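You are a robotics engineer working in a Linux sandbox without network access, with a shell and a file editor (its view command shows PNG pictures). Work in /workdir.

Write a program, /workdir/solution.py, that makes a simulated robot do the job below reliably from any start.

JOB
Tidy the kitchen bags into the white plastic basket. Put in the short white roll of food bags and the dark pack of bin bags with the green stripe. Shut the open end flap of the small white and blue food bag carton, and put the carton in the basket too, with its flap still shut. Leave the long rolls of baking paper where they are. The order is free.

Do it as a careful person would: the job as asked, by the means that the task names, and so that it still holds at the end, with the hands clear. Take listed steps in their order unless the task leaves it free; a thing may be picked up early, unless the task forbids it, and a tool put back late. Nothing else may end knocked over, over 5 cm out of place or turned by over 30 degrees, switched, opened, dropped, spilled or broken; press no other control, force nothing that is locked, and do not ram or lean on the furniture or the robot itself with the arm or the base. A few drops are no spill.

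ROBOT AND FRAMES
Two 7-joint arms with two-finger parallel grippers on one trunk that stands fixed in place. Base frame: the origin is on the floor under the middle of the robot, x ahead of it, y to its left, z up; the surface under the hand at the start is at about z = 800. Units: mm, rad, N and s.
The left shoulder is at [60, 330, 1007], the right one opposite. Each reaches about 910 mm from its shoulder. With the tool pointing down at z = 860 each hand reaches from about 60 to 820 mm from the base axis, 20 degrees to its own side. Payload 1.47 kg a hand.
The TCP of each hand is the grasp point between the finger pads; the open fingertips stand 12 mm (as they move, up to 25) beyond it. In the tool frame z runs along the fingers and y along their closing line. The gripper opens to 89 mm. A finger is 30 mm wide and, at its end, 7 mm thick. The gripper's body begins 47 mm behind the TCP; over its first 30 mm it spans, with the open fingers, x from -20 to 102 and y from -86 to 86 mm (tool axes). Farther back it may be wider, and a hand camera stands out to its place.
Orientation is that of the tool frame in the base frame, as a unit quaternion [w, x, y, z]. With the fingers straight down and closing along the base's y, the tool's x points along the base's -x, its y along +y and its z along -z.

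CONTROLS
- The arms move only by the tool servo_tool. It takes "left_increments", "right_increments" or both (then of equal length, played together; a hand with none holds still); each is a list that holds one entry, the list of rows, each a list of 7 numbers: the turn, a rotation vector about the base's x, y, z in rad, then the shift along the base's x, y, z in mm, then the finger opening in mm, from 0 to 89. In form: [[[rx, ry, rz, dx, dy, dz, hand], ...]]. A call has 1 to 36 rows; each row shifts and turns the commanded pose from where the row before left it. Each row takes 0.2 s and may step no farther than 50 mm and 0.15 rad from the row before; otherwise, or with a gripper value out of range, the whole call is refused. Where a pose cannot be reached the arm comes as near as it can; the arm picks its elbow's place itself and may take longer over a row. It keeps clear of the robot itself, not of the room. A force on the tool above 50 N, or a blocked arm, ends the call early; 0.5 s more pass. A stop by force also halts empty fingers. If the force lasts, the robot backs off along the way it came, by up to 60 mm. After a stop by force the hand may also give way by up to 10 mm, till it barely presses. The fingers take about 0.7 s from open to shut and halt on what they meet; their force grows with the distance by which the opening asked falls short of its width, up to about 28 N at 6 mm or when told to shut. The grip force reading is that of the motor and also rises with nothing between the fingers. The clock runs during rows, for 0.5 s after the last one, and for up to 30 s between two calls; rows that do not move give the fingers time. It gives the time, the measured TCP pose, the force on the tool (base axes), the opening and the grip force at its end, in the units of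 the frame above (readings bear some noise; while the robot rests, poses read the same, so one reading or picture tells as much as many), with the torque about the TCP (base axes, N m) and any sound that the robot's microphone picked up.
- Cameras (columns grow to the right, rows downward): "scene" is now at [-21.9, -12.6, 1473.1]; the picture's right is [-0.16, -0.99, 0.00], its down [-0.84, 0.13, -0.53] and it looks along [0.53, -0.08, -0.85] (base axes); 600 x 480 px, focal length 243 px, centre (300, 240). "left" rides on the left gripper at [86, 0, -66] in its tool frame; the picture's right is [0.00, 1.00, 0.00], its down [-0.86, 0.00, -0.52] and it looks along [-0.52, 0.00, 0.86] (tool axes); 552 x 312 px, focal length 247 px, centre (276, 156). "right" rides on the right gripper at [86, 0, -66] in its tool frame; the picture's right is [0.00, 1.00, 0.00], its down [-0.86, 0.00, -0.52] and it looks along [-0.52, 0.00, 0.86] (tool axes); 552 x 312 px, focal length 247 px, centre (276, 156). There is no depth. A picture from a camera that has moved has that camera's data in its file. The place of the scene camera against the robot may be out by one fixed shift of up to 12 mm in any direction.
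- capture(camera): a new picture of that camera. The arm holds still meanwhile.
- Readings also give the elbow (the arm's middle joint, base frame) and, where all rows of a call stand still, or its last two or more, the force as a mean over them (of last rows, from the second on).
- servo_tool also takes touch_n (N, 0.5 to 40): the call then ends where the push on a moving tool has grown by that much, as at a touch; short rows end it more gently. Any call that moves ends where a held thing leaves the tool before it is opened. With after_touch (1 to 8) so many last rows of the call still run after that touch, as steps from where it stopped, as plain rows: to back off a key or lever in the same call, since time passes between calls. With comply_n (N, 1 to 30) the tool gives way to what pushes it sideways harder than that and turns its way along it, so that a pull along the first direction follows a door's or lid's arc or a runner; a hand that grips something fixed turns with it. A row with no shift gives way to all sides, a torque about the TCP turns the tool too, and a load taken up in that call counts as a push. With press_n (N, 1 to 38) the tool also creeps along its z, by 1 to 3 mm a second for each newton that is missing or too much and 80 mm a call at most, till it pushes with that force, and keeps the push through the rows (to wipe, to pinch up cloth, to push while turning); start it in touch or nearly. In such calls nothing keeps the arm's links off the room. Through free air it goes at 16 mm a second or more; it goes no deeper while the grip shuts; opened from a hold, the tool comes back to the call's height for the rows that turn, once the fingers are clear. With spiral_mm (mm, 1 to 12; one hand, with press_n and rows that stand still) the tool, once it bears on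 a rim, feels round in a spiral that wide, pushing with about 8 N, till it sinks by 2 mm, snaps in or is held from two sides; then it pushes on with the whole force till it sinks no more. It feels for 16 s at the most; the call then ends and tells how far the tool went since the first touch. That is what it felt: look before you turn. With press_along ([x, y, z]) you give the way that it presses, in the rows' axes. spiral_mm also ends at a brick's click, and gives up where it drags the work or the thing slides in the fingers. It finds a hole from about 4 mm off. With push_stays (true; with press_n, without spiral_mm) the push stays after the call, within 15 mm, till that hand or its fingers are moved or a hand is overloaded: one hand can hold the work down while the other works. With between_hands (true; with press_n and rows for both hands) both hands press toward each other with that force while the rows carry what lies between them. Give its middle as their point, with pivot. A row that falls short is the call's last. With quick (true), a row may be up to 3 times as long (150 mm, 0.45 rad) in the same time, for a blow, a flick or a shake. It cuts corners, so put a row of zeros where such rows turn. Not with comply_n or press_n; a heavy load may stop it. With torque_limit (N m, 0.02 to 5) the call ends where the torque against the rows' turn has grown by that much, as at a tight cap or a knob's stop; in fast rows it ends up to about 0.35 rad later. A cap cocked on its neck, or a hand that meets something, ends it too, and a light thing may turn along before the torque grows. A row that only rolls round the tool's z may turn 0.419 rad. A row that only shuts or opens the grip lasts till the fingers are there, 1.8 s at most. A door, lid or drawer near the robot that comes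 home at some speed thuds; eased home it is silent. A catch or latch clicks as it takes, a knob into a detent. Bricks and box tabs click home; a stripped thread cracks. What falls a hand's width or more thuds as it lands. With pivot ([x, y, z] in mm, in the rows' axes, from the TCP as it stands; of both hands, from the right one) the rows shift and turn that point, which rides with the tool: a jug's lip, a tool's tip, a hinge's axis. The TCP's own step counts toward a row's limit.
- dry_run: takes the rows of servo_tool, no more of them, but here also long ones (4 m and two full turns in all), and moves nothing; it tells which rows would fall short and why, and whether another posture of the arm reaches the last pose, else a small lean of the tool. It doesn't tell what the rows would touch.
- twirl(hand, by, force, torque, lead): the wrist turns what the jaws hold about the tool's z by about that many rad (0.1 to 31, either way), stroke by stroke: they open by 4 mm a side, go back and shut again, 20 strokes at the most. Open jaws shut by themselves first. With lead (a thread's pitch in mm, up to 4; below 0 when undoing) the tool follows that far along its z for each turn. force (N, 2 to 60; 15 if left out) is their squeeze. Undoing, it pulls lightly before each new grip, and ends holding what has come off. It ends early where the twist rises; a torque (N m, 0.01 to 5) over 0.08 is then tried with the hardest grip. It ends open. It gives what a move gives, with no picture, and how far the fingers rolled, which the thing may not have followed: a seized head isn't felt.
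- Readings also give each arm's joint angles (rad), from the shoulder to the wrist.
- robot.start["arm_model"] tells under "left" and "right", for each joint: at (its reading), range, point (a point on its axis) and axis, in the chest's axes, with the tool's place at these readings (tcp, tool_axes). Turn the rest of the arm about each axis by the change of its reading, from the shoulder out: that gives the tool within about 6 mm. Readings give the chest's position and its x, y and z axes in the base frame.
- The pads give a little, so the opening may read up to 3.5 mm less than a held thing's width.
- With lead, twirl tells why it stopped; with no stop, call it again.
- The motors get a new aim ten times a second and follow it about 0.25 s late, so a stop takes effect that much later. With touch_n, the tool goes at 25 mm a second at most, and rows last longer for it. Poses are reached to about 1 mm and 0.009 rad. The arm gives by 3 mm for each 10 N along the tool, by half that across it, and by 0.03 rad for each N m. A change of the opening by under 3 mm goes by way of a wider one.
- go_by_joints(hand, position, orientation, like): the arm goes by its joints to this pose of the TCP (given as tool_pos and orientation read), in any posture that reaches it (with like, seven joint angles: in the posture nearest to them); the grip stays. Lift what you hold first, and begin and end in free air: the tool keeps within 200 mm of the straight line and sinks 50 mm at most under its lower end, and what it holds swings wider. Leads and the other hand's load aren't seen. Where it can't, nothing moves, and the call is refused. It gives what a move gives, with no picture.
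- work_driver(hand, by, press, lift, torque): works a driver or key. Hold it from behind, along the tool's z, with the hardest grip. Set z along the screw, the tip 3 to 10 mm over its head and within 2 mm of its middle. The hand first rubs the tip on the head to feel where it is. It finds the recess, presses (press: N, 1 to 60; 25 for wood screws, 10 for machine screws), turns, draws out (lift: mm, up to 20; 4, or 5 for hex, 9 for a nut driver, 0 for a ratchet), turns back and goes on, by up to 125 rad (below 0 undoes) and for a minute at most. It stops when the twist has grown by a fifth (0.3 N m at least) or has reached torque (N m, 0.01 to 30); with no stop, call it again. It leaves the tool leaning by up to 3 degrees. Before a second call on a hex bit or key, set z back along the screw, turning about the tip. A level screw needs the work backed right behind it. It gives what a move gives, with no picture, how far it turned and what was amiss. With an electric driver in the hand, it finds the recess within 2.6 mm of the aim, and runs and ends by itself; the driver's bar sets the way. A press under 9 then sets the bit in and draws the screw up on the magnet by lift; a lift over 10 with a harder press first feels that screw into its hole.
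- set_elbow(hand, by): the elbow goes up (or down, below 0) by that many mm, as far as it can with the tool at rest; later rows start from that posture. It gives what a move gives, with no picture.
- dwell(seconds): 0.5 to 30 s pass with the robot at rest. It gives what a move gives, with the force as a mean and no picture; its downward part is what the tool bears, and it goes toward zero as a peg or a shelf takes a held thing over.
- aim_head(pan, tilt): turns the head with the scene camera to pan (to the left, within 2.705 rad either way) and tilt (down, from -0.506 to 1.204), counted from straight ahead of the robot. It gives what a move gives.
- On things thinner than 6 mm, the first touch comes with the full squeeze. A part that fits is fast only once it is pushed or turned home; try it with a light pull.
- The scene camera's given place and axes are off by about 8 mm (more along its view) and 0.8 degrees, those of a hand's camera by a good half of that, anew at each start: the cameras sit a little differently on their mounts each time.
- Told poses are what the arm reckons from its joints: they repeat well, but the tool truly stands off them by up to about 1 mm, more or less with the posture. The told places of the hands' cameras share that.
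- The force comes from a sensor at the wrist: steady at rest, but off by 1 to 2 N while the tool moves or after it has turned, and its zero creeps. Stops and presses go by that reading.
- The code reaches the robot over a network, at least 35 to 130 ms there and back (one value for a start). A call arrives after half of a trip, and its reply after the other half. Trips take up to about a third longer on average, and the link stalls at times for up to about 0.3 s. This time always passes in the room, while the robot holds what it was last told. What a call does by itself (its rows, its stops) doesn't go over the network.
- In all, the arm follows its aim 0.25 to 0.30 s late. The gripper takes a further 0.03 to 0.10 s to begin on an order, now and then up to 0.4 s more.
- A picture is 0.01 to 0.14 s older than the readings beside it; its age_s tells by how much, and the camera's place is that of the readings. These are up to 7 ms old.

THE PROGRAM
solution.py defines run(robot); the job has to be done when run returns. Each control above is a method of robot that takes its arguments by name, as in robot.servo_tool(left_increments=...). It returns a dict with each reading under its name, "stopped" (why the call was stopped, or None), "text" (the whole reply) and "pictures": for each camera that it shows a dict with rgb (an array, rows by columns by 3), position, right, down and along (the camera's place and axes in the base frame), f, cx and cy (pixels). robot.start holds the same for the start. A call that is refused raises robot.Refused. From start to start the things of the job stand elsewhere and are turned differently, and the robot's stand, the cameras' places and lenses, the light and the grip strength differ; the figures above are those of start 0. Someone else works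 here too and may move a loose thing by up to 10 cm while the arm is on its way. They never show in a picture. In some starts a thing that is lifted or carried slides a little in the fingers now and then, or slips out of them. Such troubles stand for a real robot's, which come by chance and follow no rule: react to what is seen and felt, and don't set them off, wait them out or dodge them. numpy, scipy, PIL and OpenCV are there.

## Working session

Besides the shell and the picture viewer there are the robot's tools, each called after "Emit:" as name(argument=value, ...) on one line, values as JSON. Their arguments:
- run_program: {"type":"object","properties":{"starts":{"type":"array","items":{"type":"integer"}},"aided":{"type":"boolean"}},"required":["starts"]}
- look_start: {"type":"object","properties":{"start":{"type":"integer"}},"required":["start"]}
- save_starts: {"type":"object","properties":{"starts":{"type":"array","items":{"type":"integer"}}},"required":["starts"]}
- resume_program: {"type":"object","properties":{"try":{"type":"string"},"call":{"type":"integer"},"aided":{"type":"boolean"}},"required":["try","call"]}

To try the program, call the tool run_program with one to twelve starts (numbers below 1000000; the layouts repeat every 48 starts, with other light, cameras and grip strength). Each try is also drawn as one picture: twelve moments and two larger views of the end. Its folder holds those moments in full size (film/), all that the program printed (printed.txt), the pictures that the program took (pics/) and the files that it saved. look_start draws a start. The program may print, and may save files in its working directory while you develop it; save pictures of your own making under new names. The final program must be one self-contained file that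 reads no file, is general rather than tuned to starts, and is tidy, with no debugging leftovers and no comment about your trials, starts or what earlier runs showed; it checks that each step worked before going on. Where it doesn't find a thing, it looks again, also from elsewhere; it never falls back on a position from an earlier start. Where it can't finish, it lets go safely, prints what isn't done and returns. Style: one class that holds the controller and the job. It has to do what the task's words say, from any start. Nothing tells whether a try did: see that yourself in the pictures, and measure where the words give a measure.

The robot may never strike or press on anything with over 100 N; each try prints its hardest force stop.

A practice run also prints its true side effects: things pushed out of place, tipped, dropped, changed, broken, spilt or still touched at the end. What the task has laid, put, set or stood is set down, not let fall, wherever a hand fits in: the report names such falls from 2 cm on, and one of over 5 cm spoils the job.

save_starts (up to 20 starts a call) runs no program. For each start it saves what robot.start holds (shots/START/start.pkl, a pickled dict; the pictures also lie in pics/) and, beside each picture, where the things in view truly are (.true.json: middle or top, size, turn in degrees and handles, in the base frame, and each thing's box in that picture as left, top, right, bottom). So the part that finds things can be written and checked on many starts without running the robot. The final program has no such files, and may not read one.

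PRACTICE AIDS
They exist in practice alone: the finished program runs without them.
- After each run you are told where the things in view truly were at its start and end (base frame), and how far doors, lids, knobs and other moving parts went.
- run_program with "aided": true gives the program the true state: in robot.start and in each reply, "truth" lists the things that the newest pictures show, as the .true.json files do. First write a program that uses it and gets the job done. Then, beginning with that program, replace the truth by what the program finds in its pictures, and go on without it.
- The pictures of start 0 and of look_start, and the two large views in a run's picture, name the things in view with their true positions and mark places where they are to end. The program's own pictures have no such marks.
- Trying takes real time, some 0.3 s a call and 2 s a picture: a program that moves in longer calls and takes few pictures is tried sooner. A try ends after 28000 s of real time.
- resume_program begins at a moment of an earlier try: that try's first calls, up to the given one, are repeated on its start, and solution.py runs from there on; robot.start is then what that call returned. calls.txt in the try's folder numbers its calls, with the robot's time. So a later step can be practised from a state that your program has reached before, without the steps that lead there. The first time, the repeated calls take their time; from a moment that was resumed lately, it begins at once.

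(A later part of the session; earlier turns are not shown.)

```bash
cd /workdir; cat src/e_job.py
```

```text
    # ---------------------------------------------------------------- moving

    def call(self, control, **arguments):
        """Use a control and keep its readings; raises where a held thing has left the fingers."""
        reply = getattr(self.robot, control)(**arguments)
        self.state.update(reply)
        if "click" in str(reply.get("heard", "")):
            self.flap = "shut"
        if self.held and not self.grips_something(self.held.hand):
            if control != "dwell":
                self.call("dwell", seconds=1.0)
            else:
                name, self.held = self.held.thing.name, None
                self.slips += 1
                raise RuntimeError(f"the {name} slipped from the fingers")
        return reply

    def grips_something(self, hand):
        return self.width(hand) > 25 and self.state[hand + "_gripper_force"] > 2.0

    def look(self, camera):
        return self.make_view(camera, self.call("capture", camera=camera)["pictures"][camera])

    def slide(self, hand, *poses, step=30.0, **options):
        """Take the tool along straight lines through poses; returns why it stopped early, or None."""
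        rows, last = [], self.tool(hand)
        for pose in poses:
            twist, offset = gap(last, pose)
            count = int(np.ceil(max(np.linalg.norm(offset) / step, np.linalg.norm(twist) / 0.1, 1)))
            rows += [[*(twist / count).tolist(), *(offset / count).tolist(), float(self.opening[hand])]] * count
            last = pose
        for first in range(0, len(rows), 36):
            stopped = self.call("servo_tool", **{hand + "_increments": [rows[first:first + 36]]}, **options)["stopped"]
            if stopped:
                return stopped
        return None

    def is_at(self, hand, pose):
        twist, offset = gap(self.tool(hand), pose)
        return np.linalg.norm(offset) < 12 and np.linalg.norm(twist) < 0.08

    def go(self, hand, *poses):
        """Slide through free air, and check that the tool got there."""
        stopped = self.slide(hand, *poses)
        if stopped or not self.is_at(hand, poses[-1]):
            raise RuntimeError(f"the {hand} hand fell short: {stopped or 'out of reach'}")

    def set_opening(self, hand, opening):
        self.opening[hand] = opening
        self.slide(hand, self.tool(hand))

    def travel(self, hand, pose):
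        """Go to a pose by the joints, so that the elbow stays up and the wrist keeps clear of its ends.

        Beside the robot the arm swings only while it is drawn in, since the room there is not known.
        """
        goal = self.inverse(hand, pose)
        if goal is None:
            raise RuntimeError(f"the {hand} hand cannot reach a pose")
        stops = [self.joints(hand), goal]
        arms = [(end[:2, 3] - self.shoulder(hand)[:2]) * [1, SIDE[hand]] for end in (self.tool(hand), pose)]
        (near, far), k = sorted(arms, key=np.linalg.norm), int(np.linalg.norm(arms[1]) < np.linalg.norm(arms[0]))
        if heading(near) > max(heading(far), 0) + 0.5 and np.linalg.norm(far) > 400:
            swung = stops[k].copy()
            swung[0] -= (heading(near) - max(heading(far), 0)) * SIDE[hand] * self.models[hand].axes[0, 2]
            swung[6] = (stops[0][6] + goal[6]) / 2
            stops.insert(1, swung)
        for joints in [each for leg in zip(stops, stops[1:]) for each in self.route(hand, *leg)]:
            self.swing(hand, joints)

    def swing(self, hand, joints):
        """Go to a posture by the joints; where the robot refuses that, servo the tool along the same way."""
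        pose = self.forward(hand, joints)[0]
        x, y, z, w = Rotation.from_matrix(pose[:3, :3]).as_quat().tolist()
        try:
            stopped = self.call("go_by_joints", hand=hand, position=pose[:3, 3].tolist(), orientation=[w, x, y, z],
                                like=joints.tolist())["stopped"]
        except self.robot.Refused:
            self.go(hand, *(self.forward(hand, each)[0] for each in np.linspace(self.joints(hand), joints, 9)[1:]))
            return
        if stopped:
            raise RuntimeError(f"the {hand} arm was stopped: {stopped}")

    def route(self, hand, start, goal, depth=2):
        """Postures up to a goal, with more in between where the hand would sag or swing out wide."""
        points = self.open_hand
        if self.held and self.held.hand == hand:
            points = np.vstack([points, apply(self.held.offset, self.body_points(self.held.thing))])
        tools = np.array([self.forward(hand, joints)[0] for joints in np.linspace(start, goal, 9)])
        lowest = apply(tools, points)[..., 2].min(1)
        sag = min(lowest[0], lowest[-1], CARRY_HEIGHT) - lowest.min()
        shoulder = self.shoulder(hand)
        chord = (tools[0, :3, 3] + tools[-1, :3, 3]) / 2
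        radius, wanted = (np.linalg.norm((point - shoulder)[:2]) for point in (tools[4, :3, 3], chord))
        wanted = max(wanted, 380)
        if depth == 0 or (sag < 8 and radius < wanted + 35):
            return [goal]
        middle = tools[4].copy()
        middle[:2, 3] = shoulder[:2] + (middle[:2, 3] - shoulder[:2]) * min(wanted / radius, 1)
        middle[2, 3] += max(sag, 0) + 5
        between = self.inverse(hand, middle, (start + goal) / 2)
        if between is None:
            return [goal]
        return self.route(hand, start, between, depth - 1) + self.route(hand, between, goal, depth - 1)

    def rise(self, hand):
        """Bring the hand and its load up to carrying height."""
        pose = self.tool(hand)
        load = apply(self.held.offset, self.body_points(self.held.thing)) if self.held and self.held.hand == hand else None
        points = self.hand_points(60) if load is None else np.vstack([self.hand_points(60), load])
        missing = CARRY_HEIGHT - apply(pose, points)[:, 2].min()
        if missing > 15:
            first = shift(z=min(missing, 40)) @ pose
            over = self.raised(hand, first, load)
            self.slide(hand, first, shift(z=missing) @ pose if over is None else over)

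    def perch(self, hand, azimuth=65, gaze=-55):
        """A high pose near the shoulder; the angles, in degrees outward, turn the arm and the camera's gaze."""
        azimuth, gaze = np.radians([azimuth, gaze]) * SIDE[hand]
        return frame(self.shoulder(hand) * [1, 1, 0] + level(azimuth) * 270 + Z * 1200, -Z, -level(gaze))

    def park(self, hand):
        if not self.is_at(hand, self.perch(hand)):
            self.rise(hand)
            self.travel(hand, self.perch(hand))

    # ---------------------------------------------------------------- looking for things

    def views(self):
        """Pictures of the counter from more and more places."""
        for hand in HANDS:
            self.park(hand)
        yield [self.look(camera) for camera in ("scene", *HANDS)]
        for azimuth, gaze in ((65, 20), (10, -25), (75, 100), (-35, -70)):
            for hand in HANDS:
                self.travel(hand, self.perch(hand, azimuth, gaze))
                view = self.look(hand)
                self.park(hand)
                yield [view]

    def sighting(self, fits, least):
        """The best of some (view, fit) pairs; a fit counts for more where another view bears it out."""
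        fits = [(view, thing) for view, thing in fits if thing.score > 0.6 and thing.seen > 0.4
                and all(self.distance_to(other, thing.pose[:3, 3]) > 5 for other in self.things.values())]
        best = None
        for view, thing in fits:
            middle = thing.pose[:3, 3]
            support = max((self.merit(other) for elsewhere, other in fits
                           if elsewhere is not view and np.linalg.norm(other.pose[:3, 3] - middle) < 60), default=0.0)
            in_vain = sum(name == thing.name and np.linalg.norm(middle - place) < 50 for name, place in self.misses)
            weight = (thing.score * min(thing.seen + 0.25, 1) + 0.3 * support - 0.1 * in_vain
                      + 0.1 * (0.8 - np.linalg.norm(middle - view.position) / 1000))
            if weight > least:
                best, least = thing, weight
        return best

    def search(self, wanted):
        """Look over the counter till a thing is found, and note all others on the way."""
        fits = {name: [] for name in (BASKET, PAPER, CARTON, ROLL, PACK) if name not in self.contents}
        for views in self.views():
            for name in [name for name in fits if name not in self.things]:
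                fits[name] += [(view, thing) for view in views for thing in self.detect(view, name)]
                self.note(self.sighting(fits[name], 0.85))
            if wanted in self.things:
                return
        self.note(self.sighting(fits[wanted], 0.6))
        if wanted not in self.things:
            raise RuntimeError(f"the {wanted} could not be found")

    def note(self, thing):
        if thing is not None:
            first = self.first_poses.setdefault(thing.name, thing.pose)
            if thing.hinge is None and thing.pose[:3, 0] @ first[:3, 0] < 0:
                thing.pose = thing.pose @ turn(Z, np.pi)
            self.things[thing.name] = thing

    def look_closely(self, hand, name):
        """Fit a thing anew in the hand's camera, near where it was last seen; returns it and the view."""
        before = self.things[name]
        for again in (False, True):
            if again:
                self.travel(hand, self.view_from_above(hand, before, elsewhere=True))
            view = self.look(hand)
            fits = [self.fit(view, name, *before.pose[:2, 3], heading(before.pose[:, 0]), close=True)]
            if fits[0].score < 0.9 or name == PACK:
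                fits += self.detect(view, name, before.pose[:3, 3])
            thing = max(fits, key=self.merit)
            if thing.score > (0.58 if again else 0.66) and thing.seen > 0.4:
                if thing.hinge is None and thing.pose[:3, 0] @ before.pose[:3, 0] < 0:
                    thing.pose = thing.pose @ turn(Z, np.pi)
                self.things[name] = thing
                return thing, view
        self.misses.append((name, self.things.pop(name).pose[:3, 3]))
        raise RuntimeError(f"the {name} is not where it was seen")

    def look_into_basket(self):
        """Measure where the basket stands, and return the look of its floor, each time from the same side."""
        hand = self.basket_hand()
        self.park(OTHER[hand])
        for _ in range(3):
            before = self.things[BASKET]
            self.travel(hand, self.view_into_basket(hand))
            basket, view = self.look_closely(hand, BASKET)
            if basket.seen > 0.7 and np.linalg.norm(gap(before.pose, basket.pose)[1]) < 50:
                break
        if self.basket_view is None:
            self.basket_view = np.linalg.inv(basket.pose) @ self.tool(hand)
        elif not self.is_at(hand, self.view_into_basket(hand)):
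            self.travel(hand, self.view_into_basket(hand))
            view = self.look(hand)
        self.basket_sure = True
        return self.floor_look(view)

    def check_arrival(self, name, laid=None):
        """Count a thing as in the basket if its floor looks changed where the thing was laid, or else more covered."""
        look = self.look_into_basket()
        empty, last = self.floor_looks[0], self.floor_looks[-1]
        covered = self.changes(look, empty)
        cells = self.changes(look, last).sum() if laid else covered.sum() - self.changes(last, empty).sum()
        if 4 * cells > 0.25 * SIZE[name][0] * SIZE[name][1]:
            self.contents[name] = laid
            self.floor_looks.append(look)
            rows, columns = np.indices(covered.shape)
            points = 2.0 * np.stack([columns, rows, 0 * rows], -1) - [*FLOOR_MAP, 0]
            for thing in filter(None, self.contents.values()):
                covered |= self.distance_to(thing, points) < 0
            self.floor_room = 2 * (distance_transform_edt(~covered) - distance_transform_edt(covered))

    # ---------------------------------------------------------------- the steps of the job

    def pick_up(self, name):
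        """Grip a thing and lift it; returns whether this grip can take it to the basket."""
        for _ in range(8):
            grip = self.choose_grip(self.things[name])
            if grip is None:
                self.draw_nearer(name)
                continue
            try:
                if self.reach_for(name, grip):
                    self.take(self.things[name], grip)
                    break
            except RuntimeError:
                self.failed_grips.append(grip)
                raise
        else:
            raise RuntimeError(f"no grip on the {name}")
        way = self.way_out(self.held.thing)
        if way.any():
            self.slide(grip.hand, shift(*way + 6 * Z) @ self.tool(grip.hand), step=12)
        self.rise(grip.hand)
        return grip.direct

    def reach_for(self, name, grip):
        """Bring the open fingers just over a grip, looking on the way; returns whether the grip still suits."""
        hand = grip.hand
        self.park(OTHER[hand])
        for second in (False, True):
            thing = self.things[name]
            self.travel(hand, self.view_before_grip(grip, thing))
            seen, _ = self.look_closely(hand, name)
            twist, offset = gap(thing.pose, seen.pose)
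            same = np.array_equal(seen.hinge, thing.hinge) and np.array_equal(seen.size, thing.size)
            if not same or np.linalg.norm(offset) > 30 or np.linalg.norm(twist) > 0.12:
                return False
            grip.pose = seen.pose @ np.linalg.inv(thing.pose) @ grip.pose
            if not self.workable(grip):
                return False
            if np.linalg.norm(gap(self.tool(hand), grip.pose)[0]) > 0.5:
                self.travel(hand, self.raised(hand, shift(z=40) @ grip.pose))
            self.opening[hand] = grip.opening
            self.go(hand, grip.pose @ shift(z=-55))
            if second or self.lies_below(hand, seen):
                return True
            self.opening[hand] = 89.0
            self.rise(hand)

    def lies_below(self, hand, thing):
        """Whether a last picture, from just over a thing, still shows it where it was measured."""
        view = self.look(hand)
        if thing.name == PACK:
            seen = self.fit_pack(view, *thing.pose[:2, 3], heading(thing.pose[:, 0]))
        else:
            seen = self.fit_outline(view, Record(**vars(thing)))
        twist, offset = gap(np.eye(4), np.linalg.inv(thing.pose) @ seen.pose)
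        return seen.score > 0.5 and abs(offset[0]) < 25 and abs(offset[1]) < 7 and abs(twist[2]) < 0.12

    def take(self, thing, grip):
        hand = grip.hand
        if self.slide(hand, grip.pose, step=10, touch_n=6):
            self.go(hand, grip.pose @ shift(z=-55))
            raise RuntimeError(f"the fingers met something on the way down to the {thing.name}")
        # The carton dents under a hard grip: it is felt for at both its widths, and squeezed by a few mm only.
        for opening in np.subtract(SIZE[CARTON][1:], 3.5) if thing.name == CARTON else [0.0]:
            self.set_opening(hand, opening)
            if self.grips_something(hand):
                break
        if not self.grips_something(hand) or not thing.size[1] - 14 < self.width(hand) < thing.size[1] + 13:
            self.let_go(hand, grip.opening)
            raise RuntimeError(f"the fingers did not close round the {thing.name}")
        self.held = Record(hand=hand, view=self.look(hand), tool=self.tool(hand), width=self.width(hand),
                           thing=self.things.pop(thing.name), gripped=grip.offset, offset=grip.offset)

    def check_hold(self):
        """Measure anew how the held thing sits in the fingers; returns by how much it has swung."""
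        swing, self.held.offset = self.slippage(self.held, self.look(self.held.hand))
        return abs(swing)

    def let_go(self, hand, opening):
        """Open the fingers, draw them back along their length and rise."""
        self.held = None
        self.set_opening(hand, opening)
        self.slide(hand, self.tool(hand) @ shift(z=-35), step=18)
        self.rise(hand)
        self.set_opening(hand, 89.0)

    def draw_nearer(self, name):
        """Slide a thing that is too far off or too hemmed in for a grip into the open."""
        draw = self.choose_draw(self.things[name])
        if draw is None:
            raise RuntimeError(f"the {name} is out of reach")
        hand = draw.hand
        self.park(OTHER[hand])
        self.travel(hand, self.view_before_grip(draw, self.things[name]))
        thing, _ = self.look_closely(hand, name)
        draw = self.choose_draw(thing)
        if draw is None or draw.hand != hand or self.choose_grip(thing) is not None:
            return
        if np.linalg.norm(gap(self.tool(hand), draw.pose)[0]) > 0.5:
            self.travel(hand, self.view_before_grip(draw, thing))
        self.set_opening(hand, draw.opening)
        self.go(hand, shift(*25 * draw.up) @ draw.pose)
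        if self.slide(hand, shift(*-10 * draw.up) @ draw.pose, step=5, touch_n=2.5):
            touch = self.tool(hand)
            self.slide(hand, *[touch] * 5, shift(*draw.way / 30) @ touch, shift(*draw.way) @ touch,
                       step=10, press_n=4, press_along=[0, 0, -1])
            thing.pose = shift(*draw.way) @ thing.pose
        self.rise(hand)
        self.set_opening(hand, 89.0)

    def shut_flap(self):
        """Fold the held carton's flap with the other hand's fingertips till its tab clicks home."""
        holder, carton = self.held.hand, self.held.thing
        pusher = OTHER[holder]
        pose, lean, twist = self.choose_flap_stroke(holder, carton, self.held.offset)
        self.travel(holder, pose)
        self.set_opening(pusher, 0.0)
        for first in (True, False):
            if self.check_hold() > 0.3:
                break
            beside, *over, past, home = self.flap_stroke(carton, self.tool(holder) @ self.held.offset, lean, twist)
            if first:
                self.travel(pusher, beside)
            self.flap = "pushed"
            self.go(pusher, over[0])
            if not self.slide(pusher, *over[1:], past, step=10, touch_n=4):
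                self.slide(pusher, home, step=5, touch_n=3)
            self.go(pusher, shift(*gap(home, past)[1] * 2) @ self.tool(pusher), beside)
            if self.flap == "shut":
                carton.hinge = None
                break
        self.park(pusher)
        self.set_opening(pusher, 89.0)

    def set_down(self, pose, over):
        """Lower the held thing toward a tool pose till it bears; returns the height left, or None if it never did."""
        hand = self.held.hand
        self.travel(hand, over)
        if not self.slide(hand, shift(z=40) @ pose, step=10, touch_n=4):
            if not self.slide(hand, shift(z=-15) @ pose, step=5, touch_n=2.5):
                return None
        return self.tool(hand)[2, 3] - pose[2, 3]

    def put_on_counter(self):
        """Lay the held thing where the basket's hand can take it well."""
        hand, thing, gripped = self.held.hand, self.held.thing, self.held.gripped
        swing = self.check_hold()
        self.rise(hand)
        _, pose, over = self.first_way_down(hand, thing, self.held.offset, *self.places_on_counter(hand, thing, gripped))
        if pose is None:
            raise RuntimeError(f"no free place for the {thing.name}")
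        height = self.set_down(pose, over)
        if height is None:
            raise RuntimeError(f"the {thing.name} met no counter")
        if height > 18 and max(swing, self.check_hold()) > 0.15:
            self.lay_flat(pose, height)
        lie = self.tool(hand) @ gripped
        self.things[thing.name] = self.make_thing(thing.name, *lie[:2, 3], heading(lie[:, 0]),
                                                  thing.size[1] < thing.size[2], thing.hinge, thing.flap)
        self.brought_nearer.add(thing.name)
        self.let_go(hand, min(thing.size[1] + 20, 89))

    def lay_flat(self, pose, height):
        """Draw a thing that has swung in the fingers away from the end it stands on, pressing it down lightly."""
        hand, thing = self.held.hand, self.held.thing
        hanging, lying = (apply(pose @ offset, corners(thing.size * [1, 0, 1])) for offset in (self.held.offset, self.held.gripped))
        way = (hanging - lying)[np.argmin(hanging[:, 2])] * [1, 1, 0]
        rows = max(height / 3, 6)
        self.slide(hand, shift(*way) @ self.tool(hand), step=np.linalg.norm(way) / rows + 0.01, press_n=6, press_along=[0, 0, -1])
        self.slide(hand, shift(z=pose[2, 3] - self.tool(hand)[2, 3]) @ self.tool(hand), step=5, touch_n=3)

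    def put_in_basket(self):
        """Set the held thing down in the basket; returns it as it lies in the frame of the floor."""
        hand, thing, offset = self.held.hand, self.held.thing, self.held.offset
        places = self.places_in_basket(hand, thing, offset, self.later_costs(thing.name))
        _, pose, over = self.first_way_down(hand, thing, offset, *places)
        if pose is None:
            raise RuntimeError(f"no place in the basket for the {thing.name}")
        height = self.set_down(pose, over)
        if height is None or height > 60 or (height > 18 and self.check_hold() > 0.2):
            self.basket_sure = False
            raise RuntimeError(f"the {thing.name} did not come to rest in the basket")
        lie = np.linalg.inv(self.floor()) @ self.tool(hand) @ offset
        thing.pose = shift(*lie[:2, 3]) @ turn(Z, heading(lie[:, 0]))
        self.let_go(hand, self.held.width + 11)
        return thing

    def clear_hands(self):
        """Lay down what is held, and have both hands open and up."""
        for hand in HANDS:
            self.rise(hand)
        if self.held:
            self.park(OTHER[self.held.hand])
            self.put_on_counter()
        for hand in HANDS:
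            if self.opening[hand] != 89:
                self.set_opening(hand, 89.0)

    def tidy(self, name):
        """One go at bringing a thing into the basket."""
        self.clear_hands()
        if BASKET not in self.things:
            self.basket_sure = False
            self.search(BASKET)
        if not self.basket_sure:
            look = self.look_into_basket()
            self.floor_looks = self.floor_looks or [look]
        if name not in self.things and name in self.first_poses:
            self.check_arrival(name)
            if name in self.contents:
                return
        if name not in self.things:
            self.search(name)
        direct = self.pick_up(name)
        if direct and self.held.thing.hinge is not None:
            self.shut_flap()
        if name == CARTON and self.held.thing.hinge is None:
            self.flap = "shut"
        if direct and self.held.thing.hinge is None:
            self.check_arrival(name, self.put_in_basket())
        else:
            self.put_on_counter()

    def attempt(self, step, *arguments):
        """Run a step; returns whether it went without a setback."""
        try:
            step(*arguments)
        except (RuntimeError, self.robot.Refused) as setback:
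            print(f"Setback: {setback}.")
            return False
        return True

    def give_up_hold(self):
        """Lower what is held straight down till it bears, and let go."""
        hand = self.held.hand
        self.slide(hand, shift(z=COUNTER - self.tool(hand)[2, 3]) @ self.tool(hand), step=10, touch_n=3)
        self.let_go(hand, self.held.width + 11)

    def run(self):
        for name in ITEMS * 2:
            self.slips = 0
            for goes in range(12):
                if name in self.contents or goes - self.slips > 3:
                    break
                self.attempt(self.tidy, name)
        if not self.attempt(self.clear_hands) and self.held:
            self.attempt(self.give_up_hold)
        for hand in HANDS:
            self.attempt(self.park, hand)
        for name in ITEMS:
            if name not in self.contents:
                print(f"Not done: the {name} is not in the basket.")
        if self.flap != "shut":
            print("Not done: the carton's flap is not shut.")


def run(robot):
    Tidier(robot).run()
```

```bash
cd /workdir; awk '{n=substr($0,2,3)+0} n>=262 && n<=300' runs/031_start48/log.txt | cut -c1-250; awk '{n=substr($0,2,3)+0} n>=280 && n<=292' runs/031_start48/calls.log | cut -c1-250; head -3 runs/031_start48/calls.log | cut -c1-250
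```

```text
[263  448]  SETBACK the carton slipped from the fingers
[263  448]  tidy carton
[269  457]     close right basket (596,-351) y157 sc 0.99 seen 0.77 z1.01  | err [-3.0, -1.0] dyaw -0.3
[269  457]     arrival carton False False 
[274  461]     found carton (487,100) y179 sc 0.98 seen 1.00 z1.00 hNone0  | err [-8.0, 6.0] dyaw 0.9
[274  461]   pick_up carton
[274  461]      grip right cost 0.5 kind (0, 0) roll 0 open 89 direct True cpu 1.1
[278  470]      close right carton (500,93) y-2 sc 0.96 seen 1.00 z1.01 h[0, 0, -1]80  | err [5.0, -1.0] dyaw 0.0
[278  470]      grip right cost 0.5 kind (0, 0) roll 0 open 89 direct True cpu 1.3
[280  474]      close right carton (500,93) y-2 sc 0.89 seen 1.00 z1.01 h[0, 0, 1]48  | err [5.0, -1.0] dyaw 0.0
[280  474]      grip right cost 0.5 kind (0, 0) roll 0 open 89 direct True cpu 1.0
[282  476]      close right carton (501,93) y-2 sc 0.88 seen 1.00 z1.01 h[0, 0, 1]48  | err [6.0, -1.0] dyaw 0.0
[284  479]    take  
[286  484]     stopped servo_tool stopped in row 1 (right hand): the held thing left the tool; the commanded pose is now the [[4.8, 0.3, 0.1], [0.3, 0.0, -0.4]]
[287  485]     heard crack
[289  487]   shut_flap
[292  493]      hold 1 0 2
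[298  508]      hold 2 0 3
1 4.7 go_by_joints   left pos [174.0, 574.6, 1200.1] w 88.8 gf 0.1 F [2.9, -0.8, 0.5] T [0.12, 0.44, -0.04] q [-1.11, -0.58, -0.01, 1.88, -0.0, 1.84, 1.06]  
2 9.4 go_by_joints   right pos [173.7, -575.1, 1200.2] w 88.8 gf 0.1 F [-0.4, 0.3, 0.3] T [-0.01, -0.05, -0.04] q [-1.1, -0.57, -0.02, 1.88, -0.01, 1.84, 1.06]  
3 9.4 capture scene    
```

```bash
cd /workdir; cat src/c_see.py
```

```text
    # ---------------------------------------------------------------- pictures

    @staticmethod
    def project(view, points):
        rays = (points - view.position) @ view.axes
        return view.centre + view.f * rays[..., :2] / np.maximum(rays[..., 2:], 1.0)

    @staticmethod
    def sample(image, pixels):
        """Interpolated values of an image; 0 outside it."""
        return map_coordinates(image, [pixels[..., 1], pixels[..., 0]], order=1)

    def make_view(self, camera, picture):
        """A picture with its camera, the maps that tell things from the counter, and what is hidden."""
        view = Record(camera=camera, position=np.array(picture["position"], float), f=picture["f"],
                      centre=np.array([picture["cx"], picture["cy"]]) - 0.5,
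                      axes=np.column_stack([picture[k] for k in ("right", "down", "along")]))
        rgb = cv2.GaussianBlur(np.asarray(picture["rgb"], np.float32), (0, 0), 0.6)
        view.clear = self.clear_pixels(view, rgb.shape[:2])
        red, green, blue = cv2.split(rgb)
        values = blue[view.clear > 0] if view.clear.any() else blue
        dark = max(np.median(values[values <= np.percentile(values, 95) / 3 + values.min()]), 8.0)
        view.grey = blue
        view.shade = np.log(cv2.GaussianBlur(green, (0, 0), 2.0) + 25)
        view.light = 1 - np.exp(-blue / (3.5 * dark))
        view.blue = (blue - red) / (blue + red + dark)
        greenness = (green - np.maximum(red, blue)) / (green + dark)
        yellowness = (np.minimum(red, 1.2 * green) - blue) / (red + 2 * dark) - np.abs(red - green) / (red + dark)
        view.colour = np.maximum(np.clip((greenness - 0.08) / 0.1, 0, 1), np.clip((yellowness - 0.2) / 0.1, 0, 1))
        return view

    def clear_pixels(self, view, shape):
        """1 where the picture shows the room, 0 where the robot or a held thing is in the way."""
        clear = np.ones(shape, np.uint8)
        solids = []
        for hand in HANDS:
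            solids += [apply(self.tool(hand), part) for part in self.hand_parts(self.width(hand))]
            if self.held and self.held.hand == hand:
                solids.append(apply(self.tool(hand) @ self.held.offset, corners(self.held.thing.size + 6)))
            ball = np.vstack([np.eye(3), -np.eye(3), corners(1.15)]) * 66
            chain = self.arm_chain(hand, self.joints(hand))
            solids += [np.vstack([a + ball, b + ball]) for a, b in zip(chain, chain[1:])]
        for solid in solids:
            pairs = (solid[:, None] + (solid[None] - solid[:, None]) * np.linspace(0, 0.5, 4)[:, None, None, None])
            points = pairs.reshape(-1, 3)
            points = points[(points - view.position) @ view.axes[:, 2] > 12]
            if len(points) > 2:
                cv2.fillConvexPoly(clear, cv2.convexHull(self.project(view, points).astype(np.int32)), 0)
        clear = cv2.erode(clear, np.ones((7, 7), np.uint8), borderValue=0)
        return clear.astype(np.float32)

    # ---------------------------------------------------------------- finding things in a picture

    @staticmethod
    def make_thing(name, x, y, yaw, on_side=False, hinge=None, flap=FLAP_OPEN):
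        """A thing lying flat, x along it; hinge points from a carton's axis to its open flap's fold at +x."""
        size = np.array(SIZE[name], float)[[0, 2, 1] if on_side else [0, 1, 2]]
        return Record(name=name, size=size, hinge=hinge, flap=flap, top_only=False, zoom=1.0, score=0.0,
                      pose=shift(x, y, COUNTER + size[2] / 2) @ turn(Z, yaw))

    @staticmethod
    def flap_points(thing, along, across):
        """Points on a carton's open flap, by shares of its length and width, in the carton's frame."""
        hinge = thing.hinge
        fold = np.cross(hinge, X)
        length = np.abs(hinge) @ thing.size
        out = X * np.sin(np.radians(thing.flap)) - hinge * np.cos(np.radians(thing.flap))
        shares = grid(along, across)
        return (X * thing.size[0] + hinge * length) / 2 + shares[:, :1] * length * out + shares[:, 1:] * fold * thing.size

    def convex_parts(self, thing):
        """Corner points of the convex parts whose outline is seen, in the thing's frame."""
        half = thing.size / 2
        angles = np.arange(16) * np.pi / 8 + np.pi / 16
        ring = np.column_stack([np.cos(angles), np.sin(angles)])
        if thing.name == BASKET:
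            rim, neck, foot = (np.column_stack([np.sign(ring) * (half[:2] - 30 - inset) + 30 * ring, np.full(16, z)])
                               for inset, z in ((0, half[2] - 2), (14, half[2] - 2), (35, -half[2])))
            return [rim, np.vstack([neck, foot])]
        if thing.name in ROUND:
            return [np.vstack([np.column_stack([np.full(16, end), ring * half[1]]) for end in (-half[0], half[0])])]
        flap = [] if thing.hinge is None else [self.flap_points(thing, (0, 1), (-0.5, 0.5))]
        return [corners(thing.size)[1::2] if thing.top_only else corners(thing.size)] + flap

    def outline(self, view, thing):
        """Points along a thing's outline in a view: their places, pixels and outward normals."""
        solids = [apply(thing.pose, part * [thing.zoom, thing.zoom, 1]) for part in self.convex_parts(thing)]
        shadows = [self.project(view, solid).astype(np.float32) for solid in solids]
        hulls = [cv2.convexHull(shadow, returnPoints=False)[:, 0] for shadow in shadows]
        spacing = cv2.arcLength(shadows[0][hulls[0]], True) / 90
        found = []
        for k, hull in enumerate(hulls):
            loop = np.append(hull, hull[0])
            sides = np.diff(shadows[k][loop], axis=0)
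            run = np.append(0, np.cumsum(np.linalg.norm(sides, axis=1) + 1e-6))
            steps = np.arange(spacing / 2, run[-1], spacing)
            side = np.searchsorted(run, steps) - 1
            share = ((steps - run[side]) / np.diff(run)[side])[:, None]
            points = solids[k][loop[side]] * (1 - share) + solids[k][loop[side + 1]] * share
            normals = sides[side][:, ::-1] * [1, -1] / np.diff(run)[side, None]
            pixels = self.project(view, points)
            keep = np.ones(len(points), bool)
            if len(hulls) > 1 and (k or thing.name != BASKET):
                other = shadows[1 - k][hulls[1 - k]]
                keep = np.array([cv2.pointPolygonTest(other, tuple(p), False) < 0 for p in pixels + normals], bool)
            found.append((points[keep], pixels[keep], normals[keep]))
        return [np.vstack(column) for column in zip(*found)]

    def edges(self, view, pixels, normals, reach):
        """The best light-to-dark step within reach of each outline pixel: offset, height, whether in sight."""
        offsets = np.arange(-np.ceil(reach) - 1.5, np.ceil(reach) + 1.6, 0.5)
        line = pixels[:, None] + normals[:, None] * offsets[:, None]
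        light, clear = self.sample(view.light, line), self.sample(view.clear, line)
        steps = (light[:, :-6] - light[:, 6:]) * (np.minimum(clear[:, :-6], clear[:, 6:]) > 0.9)
        offsets = offsets[3:-3]
        best = np.argmax(steps * (1 - 0.4 * (offsets / offsets[-1]) ** 2), axis=1)
        return offsets[best], steps[np.arange(len(best)), best], clear[:, clear.shape[1] // 2] > 0.9

    def fit_outline(self, view, thing, reaches=(26, 18, 12, 8, 5, 3)):
        """Slide and turn a light thing on the counter till its outline lies on the picture's edges; score it.

        The zoom takes up the few percent by which the camera's place and lens are not known.
        """
        firm = 0.12 if thing.name == BASKET else 0.25
        distance = np.linalg.norm(thing.pose[:3, 3] - view.position)
        scale, doubt = view.f / distance, 1.5 + 700 / distance
        for reach in reaches:
            reach = max(reach * scale, 2.0)
            points, pixels, normals = self.outline(view, thing)
            offsets, steps, _ = self.edges(view, pixels, normals, reach)
            arms = (points - thing.pose[:3, 3]) * [0.01, 0.01, 0]
            motions = (X, Y, np.cross(Z, arms), arms)
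            slopes = np.column_stack([np.sum((self.project(view, points + m) - pixels) * normals, 1) for m in motions])
            move, damping = np.zeros(4), np.append(np.full(3, 0.05 * scale ** 2), (reach / doubt) ** 2)
            pull = damping * [0, 0, 0, 100 * (1 - thing.zoom)]
            for _ in range(4):
                weights = np.clip(steps / firm - 0.3, 0, 1) / (1 + (3 * (offsets - slopes @ move) / reach) ** 2)
                weighted = slopes.T * weights
                move = np.linalg.solve(weighted @ slopes + np.diag(damping), weighted @ offsets + pull)
            thing.pose = shift(move[0], move[1]) @ thing.pose @ turn(Z, move[2] / 100)
            thing.zoom = np.clip(thing.zoom + move[3] / 100, 1 - 0.02 * doubt, 1 + 0.02 * doubt)
        points, pixels, normals = self.outline(view, thing)
        _, steps, seen = self.edges(view, pixels, normals, max(2.0 * scale, 1.0))
        agree = np.clip(steps / firm, 0, 1)
        local = apply(np.linalg.inv(thing.pose), points)[:, :2] / (thing.size[:2] / 2)
        borders = [seen & (sign * local[:, k] > 0.97 - 0.5 * k) for k, sign in product((0, 1), (-1, 1))]
        worst = min((agree[border].mean() for border in borders if border.sum() > 3), default=0.0)
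        thing.seen = seen.mean()
        thing.score = agree[seen].sum() / max(seen.sum(), 1) * (0.75 + 0.25 * worst)
        return thing

    def proposals(self, view, name, region, count):
        """Rough places (x, y, yaw) in a region where a patch of the thing's size stands out."""
        length, width, height = SIZE[name]
        plane = BASKET_RIM if name == BASKET else COUNTER + height / 2
        cell = 3.0
        low, high = region[0] - length, region[1] + length
        xs, ys = np.meshgrid(np.arange(low[0], high[0], cell), np.arange(low[1], high[1], cell), indexing="ij")
        pixels = self.project(view, np.stack([xs, ys, np.full_like(xs, plane)], -1)).astype(np.float32)
        light, colour, clear = (cv2.remap(m, pixels, None, cv2.INTER_LINEAR) for m in (view.light, view.colour, view.clear))
        if name == PACK:
            colour *= clear
            mark = cv2.blur(np.maximum(colour, self.lettering(light, 7)), (5, 5))
            likely = (cv2.blur(colour, (37, 37)) > 0.004) & (mark > 0.1)
        else:
            mark = light
            likely = cv2.blur(light, (9, 9)) > 0.5
        mark = np.where(clear > 0.9, mark, np.nan)
        likely &= (xs >= region[0, 0]) & (xs <= region[1, 0]) & (ys >= region[0, 1]) & (ys <= region[1, 1])
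        stride = 4 if name == BASKET else 3
        centres = np.stack([xs, ys], -1)[::stride, ::stride][likely[::stride, ::stride]]
        slant = (centres - view.position[:2]) / (view.position[2] - plane)
        spread = np.linspace(-0.75, 0.75, 6)
        border = np.vstack([grid(spread, (-1, 1)), grid((-1, 1), spread * (1 if name == BASKET else 0.5))])
        outward = np.where(np.abs(border) == 1, border, 0)
        places, scores = [], []
        for yaw in np.arange(0, np.pi, np.pi / (45 if length > 300 else 24)):
            axes = turn(Z, yaw)[:2, :2]
            lean = np.abs(slant @ axes)
            half = np.array([length + 30 * (name == CARTON), width]) / 2 + lean * height / 2 * (name != BASKET)
            if name in ROUND:
                half[:, 1] = width / 2 * np.hypot(1, lean[:, 1])
            band = outward * [{CARTON: 30, PACK: 25}.get(name, 11), 13 if name == PACK else 11]
            rim = border * half[:, None]
            if name == BASKET:
                rim += outward * np.maximum(-outward * (slant @ axes)[:, None] * 85 - 30, 0)
            cells = [((centres[:, None] + (rim + s * band) @ axes.T - low) / cell).astype(int) for s in (-1, 1)]
            inner, outer = (mark[c[..., 0].clip(0, len(xs) - 1), c[..., 1].clip(0, xs.shape[1] - 1)] for c in cells)
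            scores.append(np.nan_to_num(np.clip((inner - outer) / 0.35, -0.5, 1), nan=0.25).mean(1))
            places.append(np.column_stack([centres, np.full(len(centres), yaw)]))
        places, scores = np.vstack(places), np.concatenate(scores)
        picked = []
        while len(picked) < count and len(scores) and scores.max() > 0.33:
            picked.append(places[np.argmax(scores)])
            scores[np.linalg.norm(places[:, :2] - picked[-1][:2], axis=1) < 70] = 0
        return picked

    @staticmethod
    def lettering(light, size):
        """1 on light strokes that are thinner than size cells."""
        strokes = cv2.morphologyEx(light, cv2.MORPH_TOPHAT, np.ones((size, size), np.uint8))
        return np.clip((strokes - 0.18) / 0.15, 0, 1)

    def top_view(self, view, image, pose, half_length, half_width):
        """An image resampled at 2 mm over the x-y plane of a pose, and the cells' x and y."""
        along, across = np.meshgrid(np.arange(-half_length, half_length + 1, 2.0),
                                    np.arange(-half_width, half_width + 1, 2.0))
        points = apply(pose, np.stack([along, across, np.zeros_like(along)], -1).reshape(-1, 3))
        return self.sample(image, self.project(view, points)).reshape(along.shape), along, across

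    def fit_pack(self, view, x, y, yaw):
        """The dark pack has no sure outline on the dark counter: lay its shape round its print instead."""
        pack = self.make_thing(PACK, x, y, yaw)
        for margin in (20, 14, 10):
            (light, along, across), (colour, _, _), (clear, _, _) = (
                self.top_view(view, image, pack.pose, 150, 90) for image in (view.light, view.colour, view.clear))
            eye = apply(np.linalg.inv(pack.pose), view.position[None])[0]
            half_width = pack.size[1] / 2 * np.hypot(1, eye[1] / eye[2])
            near = (np.abs(across) < half_width + margin) & (np.abs(along) < pack.size[0] / 2 + 1.5 * margin)
            letters = self.lettering(light, 9) * (np.abs(along) < 70 + margin)
            mass = np.maximum(colour, 0.7 * letters) * clear
            cells, weights = np.column_stack([along[near], across[near]]), mass[near]
            best = (-1.0,)
            for angle in np.radians(np.arange(-10, 11, 1.0)):
                u, v = (cells @ turn(Z, angle)[:2, :2]).T
                profile = np.histogram(v, np.arange(-90, 91, 2.0), weights=weights)[0]
                best = max(best, (np.sum(cv2.GaussianBlur(profile, (0, 0), 1.0) ** 2), angle))
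            u, v = (cells @ turn(Z, best[1])[:2, :2]).T
            middles = [self.middle(values, weights, half) for values, half in ((u, 92), (v, half_width))]
            pack.pose = pack.pose @ turn(Z, best[1]) @ shift(*middles)
        inside = (np.abs(across) < half_width + 3) & (np.abs(along) < 85)
        around = ~near & (np.abs(across) < half_width + 30) & (np.abs(along) < 125)
        covered = np.mean((mass * inside).sum(0)[np.abs(along[0]) < 70] > 2)
        tinted = min((colour * clear)[inside].mean() / 0.05, 1.0)
        plain = np.clip(1.6 - 2 * np.percentile(light[inside] * (1 - colour[inside]), 30), 0, 1)
        pack.seen = clear[(np.abs(across) < half_width) & (np.abs(along) < 110)].mean()
        alone = np.clip(1 - 3 * mass[around].mean() - 3 * colour[around].mean(), 0, 1)
        on_counter = np.clip((0.55 - np.median(light[around])) / 0.2, 0.3, 1)
        pack.score = covered * tinted * plain * alone * on_counter
        return pack

    @staticmethod
    def middle(values, weights, half):
        """The middle of the window of a given half size that holds most of the weight."""
        centres = np.arange(-30, 30.1, 1.0)
        inside = np.clip((half + 3 - np.abs(values - centres[:, None])) / 6, 0, 1) @ weights
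        return centres[inside >= 0.985 * inside.max()].mean()

    def centre_on_top(self, view, carton):
        """Slide a carton along its axis till its top covers the white stretch of the picture."""
        top = carton.pose @ shift(z=carton.size[2] / 2)
        (blue, along, _), (light, _, _), (clear, _, _) = (
            self.top_view(view, image, top, 170, 0.42 * carton.size[1]) for image in (view.blue, view.light, view.clear))
        middle = (np.abs(along) < 50) & (clear >= clear.max())
        if middle.any():
            blue = (np.percentile(blue[middle], 30) + 0.06 - blue) / 0.04
            light = (light / max(np.percentile(light[middle], 60), 0.01) - 0.6) / 0.25
            white = np.percentile(np.clip(np.minimum(blue, light), 0, 1), 75, axis=0)
            centres = np.arange(-60, 60.1, 1.0)
            beyond = np.abs(along[0] - centres[:, None]) - carton.zoom * carton.size[0] / 2
            window = np.clip(-beyond / 2, -1, 1) * (0.15 + np.exp(-np.abs(beyond) / 10)) * (beyond < 16)
            carton.pose = carton.pose @ shift(centres[np.argmax(window @ ((white - 0.5) * (clear.mean(0) > 0.7)))])

    def fit_carton(self, view, x, y, yaw, close):
        """Fit the carton's body, then try each way that its flap may stand, and keep the likeliest.

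        Its blue end may look as dark as the counter, so from close by its top alone is tried too.
        """
        kinds = [(False, Z, FLAP_OPEN, 0.0), (False, Z, 65, 0.02)]
        if close:
            kinds += [(False, Z, flap, 0.03) for flap in (30, 48, 82, 130, 160)]
            kinds += [(True, hinge, flap, 0.08) for hinge in (Y, -Y) for flap in (65, FLAP_OPEN)]
            kinds += [(False, -Z, 80, 0.06)] * (self.flap == "pushed")
        if self.flap != "open":
            unlikely = 0.06 if self.flap == "pushed" else -0.12
            kinds += [(False, None, 0, unlikely)] + close * [(True, None, 0, unlikely + 0.04)]
        bodies = {}
        for on_side in {False, close}:
            bodies[on_side] = body = self.make_thing(CARTON, x, y, yaw, on_side)
            body.top_only = close
            for reaches in ((26, 18, 12), (8, 5)):
                self.centre_on_top(view, self.fit_outline(view, body, reaches))
        fits = []
        for (on_side, hinge, flap, unlikely), flip, top_only in product(kinds, (0, np.pi), {False, close}):
            carton = Record(**{**vars(bodies[on_side]), "hinge": hinge, "flap": flap, "top_only": top_only})
            carton.pose = carton.pose @ turn(Z, flip)
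            self.fit_outline(view, carton, (3,) if close else (12, 5))
            top = grid(np.linspace(-0.47, 0.47, 30), np.linspace(-0.4, 0.4, 9), (0.5,)) * carton.size
            pixels = self.project(view, apply(carton.pose, top))
            blue, light, shown = (self.sample(image, pixels) for image in (view.blue, view.light, view.clear))
            shown = shown >= shown.max()
            white = np.median(blue[shown])
            printed = np.clip((np.percentile(blue[shown], 93) - white) / 0.04, 0, 1)
            carton.score *= (0.6 + 0.4 * printed) * np.clip(np.percentile(light[shown], 15) / 0.5, 0, 1)
            inked = (blue > white + 0.05) & shown
            carton.score -= sum(0.3 * max(inked[end * top[:, 0] > 60].mean() - 0.4, 0) for end in (-1, 1))
            if carton.hinge is Z:
                # The flap is blue, and the large print lies on the left as one looks toward the flap.
                on_flap = self.flap_points(carton, (0.2, 0.4, 0.6, 0.8), (-0.3, 0, 0.3))
                pixels = self.project(view, apply(carton.pose, on_flap))
                missing = (self.sample(view.blue, pixels) < white + 0.03) * self.sample(view.clear, pixels)
                carton.score -= 0.15 * missing.mean() * np.clip(np.linalg.norm(pixels[1] - pixels[-2]) / 6, 0.6, 1)
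                unlikely -= 0.06 * np.clip(20 * np.mean(inked * np.sign(top[:, 1])), -1, 1)
            fits.append((carton.score - unlikely, len(fits), carton))
        return max(fits)[2]

    def fit_roll(self, view, name, x, y, yaw):
        roll = self.fit_outline(view, self.make_thing(name, x, y, yaw))
        (light, _, _), (blue, _, _), (clear, _, _) = (
            self.top_view(view, image, roll.pose, roll.size[0] / 2 - 22, 10) for image in (view.light, view.blue, view.clear))
        shown = clear >= clear.max()
        plain = np.clip(1.6 - np.ptp(np.percentile(blue[shown], (5, 95))) / 0.08, 0.3, 1)
        roll.score *= plain * np.clip(np.percentile(light[shown], 10) / 0.6, 0, 1)
        return roll

    def fit_basket(self, view, x, y, yaw, close):
        """The basket's slots and inner edges may catch a fit, so a poor one is begun again from places nearby."""
        fits = []
        for step in ((0, 0), (50, 0), (-50, 0), (95, 0), (-95, 0), (0, 45), (0, -45)):
            basket = self.make_thing(BASKET, x, y, yaw)
            basket.pose = basket.pose @ shift(*step)
            self.fit_outline(view, basket)
            (light, _, _), (clear, _, _) = (
                self.top_view(view, image, basket.pose @ shift(z=55), 180, 125) for image in (view.light, view.clear))
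            white = np.mean(cv2.blur(light, (7, 7))[clear >= clear.max()] > 0.5) + 0.3 * (close or PACK in self.contents)
            basket.score *= np.clip((white - 0.6) / 0.3, 0, 1)
            fits.append(basket)
            if self.merit(basket) > 0.88 or fits[0].score < 0.1:
                break
        return max(fits, key=self.merit)

    def fit(self, view, name, x, y, yaw, close=False):
        if name == BASKET:
            return self.fit_basket(view, x, y, yaw, close)
        if name == PACK:
            return self.fit_pack(view, x, y, yaw)
        if name == CARTON:
            return self.fit_carton(view, x, y, yaw, close)
        return self.fit_roll(view, name, x, y, yaw)

    @staticmethod
    def merit(thing):
        """A fit's score, lessened where much of the thing is out of sight."""
        return thing.score * min(thing.seen + 0.35, 1)

    def detect(self, view, name, near=None, radius=140):
        """All fits of a thing in a view, best first: over the whole work area, or round a point."""
        if near is None:
            region = np.array([[-150.0, -950.0], [1000.0, 950.0]])
        else:
            region = near[:2] + np.array([[-radius], [radius]])
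        close = near is not None and view.camera != "scene"
        fits = [self.fit(view, name, *place, close) for place in self.proposals(view, name, region, 4 if near is None else 2)]
        return sorted(fits, key=self.merit, reverse=True)

    def slippage(self, hold, view):
        """How a held thing has moved since the picture of its grip: its swing and its new pose in the tool frame.

        Its upper side is moved about till it looks in the new picture as it did in the first.
        """
        first, now = (np.tanh((v.shade - cv2.GaussianBlur(v.shade, (0, 0), 40)) / 0.05) for v in (hold.view, view))
        half = hold.thing.size / 2
        points = grid(np.arange(-half[0], half[0] + 9, 4), np.linspace(-1, 1, 25) * (half[1] + 8), half[2:])
        if hold.thing.name in ROUND:
            points[:, 2] = np.sqrt(np.maximum(half[1] ** 2 - points[:, 1] ** 2, (0.4 * half[1]) ** 2))
        pixels = self.project(hold.view, apply(hold.tool @ hold.gripped, points))
        shown = self.sample(hold.view.clear, pixels) > 0.9
        points, before = points[shown], self.sample(first, pixels[shown])
        best = np.zeros(3)
        for steps in (grid(np.arange(-70, 51, 5), np.arange(-12, 13, 4), np.arange(0, 31, 5)),
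                      grid(*[np.arange(-3, 3.1, 1)] * 3)):
            tries = best + steps
            offsets = np.array([shift(x, 0, z) @ turn(Y, np.radians(swing)) @ hold.gripped for swing, x, z in tries])
            pixels = self.project(hold.view, apply(hold.tool @ offsets, points))
            shown = self.sample(hold.view.clear, pixels) > 0.9
            a, b = (shown * (values - np.sum(values * shown, 1, keepdims=True) / (shown.sum(1, keepdims=True) + 1e-6))
                    for values in (before, self.sample(now, pixels)))
            likeness = np.sum(a * b, 1) / (np.linalg.norm(a, axis=1) * np.linalg.norm(b, axis=1) + 1e-6)
            likeness *= np.minimum(shown.mean(1) / 0.6, 1)
            k = np.argmax(likeness - np.abs(tries) @ [0.0005, 0.001, 0.0005])
            best = tries[k]
        return np.radians(best[0]), offsets[k]

    def floor_look(self, view):
        """The lightness over the basket's floor, blurred across its slots; coloured print counts as dark."""
        plane = self.floor() @ shift(z=22)
        grey, clear = (self.top_view(view, image, plane, *FLOOR_MAP)[0] for image in (view.grey * (1 - view.colour), view.clear))
        white = np.percentile(grey[clear >= clear.max()], 85) + 1
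        return np.where(cv2.blur(clear, (6, 10)) > 0.9, cv2.blur(np.minimum(grey / white, 1.1), (6, 10)), np.nan)

    @staticmethod
    def changes(look, before):
        """The broad patches where a light thing has covered the dark slots, or a dark thing the light floor."""
        offsets = np.arange(-0.15, 0.15, 0.01)
        exposure = offsets[np.argmax([np.sum(np.abs(look - before - offset) < 0.025) for offset in offsets])]
        change = np.nan_to_num(look - before - exposure)
        patches = np.zeros(change.shape, bool)
        for differs, gaps, breadth, shadow in ((change > 0.08, 7, 11, 1), (change < -0.21, 17, 17, 7)):
            differs = np.pad(differs, 16).astype(np.uint8)
            for operation, size in ((cv2.MORPH_CLOSE, gaps), (cv2.MORPH_OPEN, breadth), (cv2.MORPH_ERODE, shadow)):
                differs = cv2.morphologyEx(differs, operation, cv2.getStructuringElement(cv2.MORPH_ELLIPSE, (size, size)))
            patches |= differs[16:-16, 16:-16] > 0
        return patches
```

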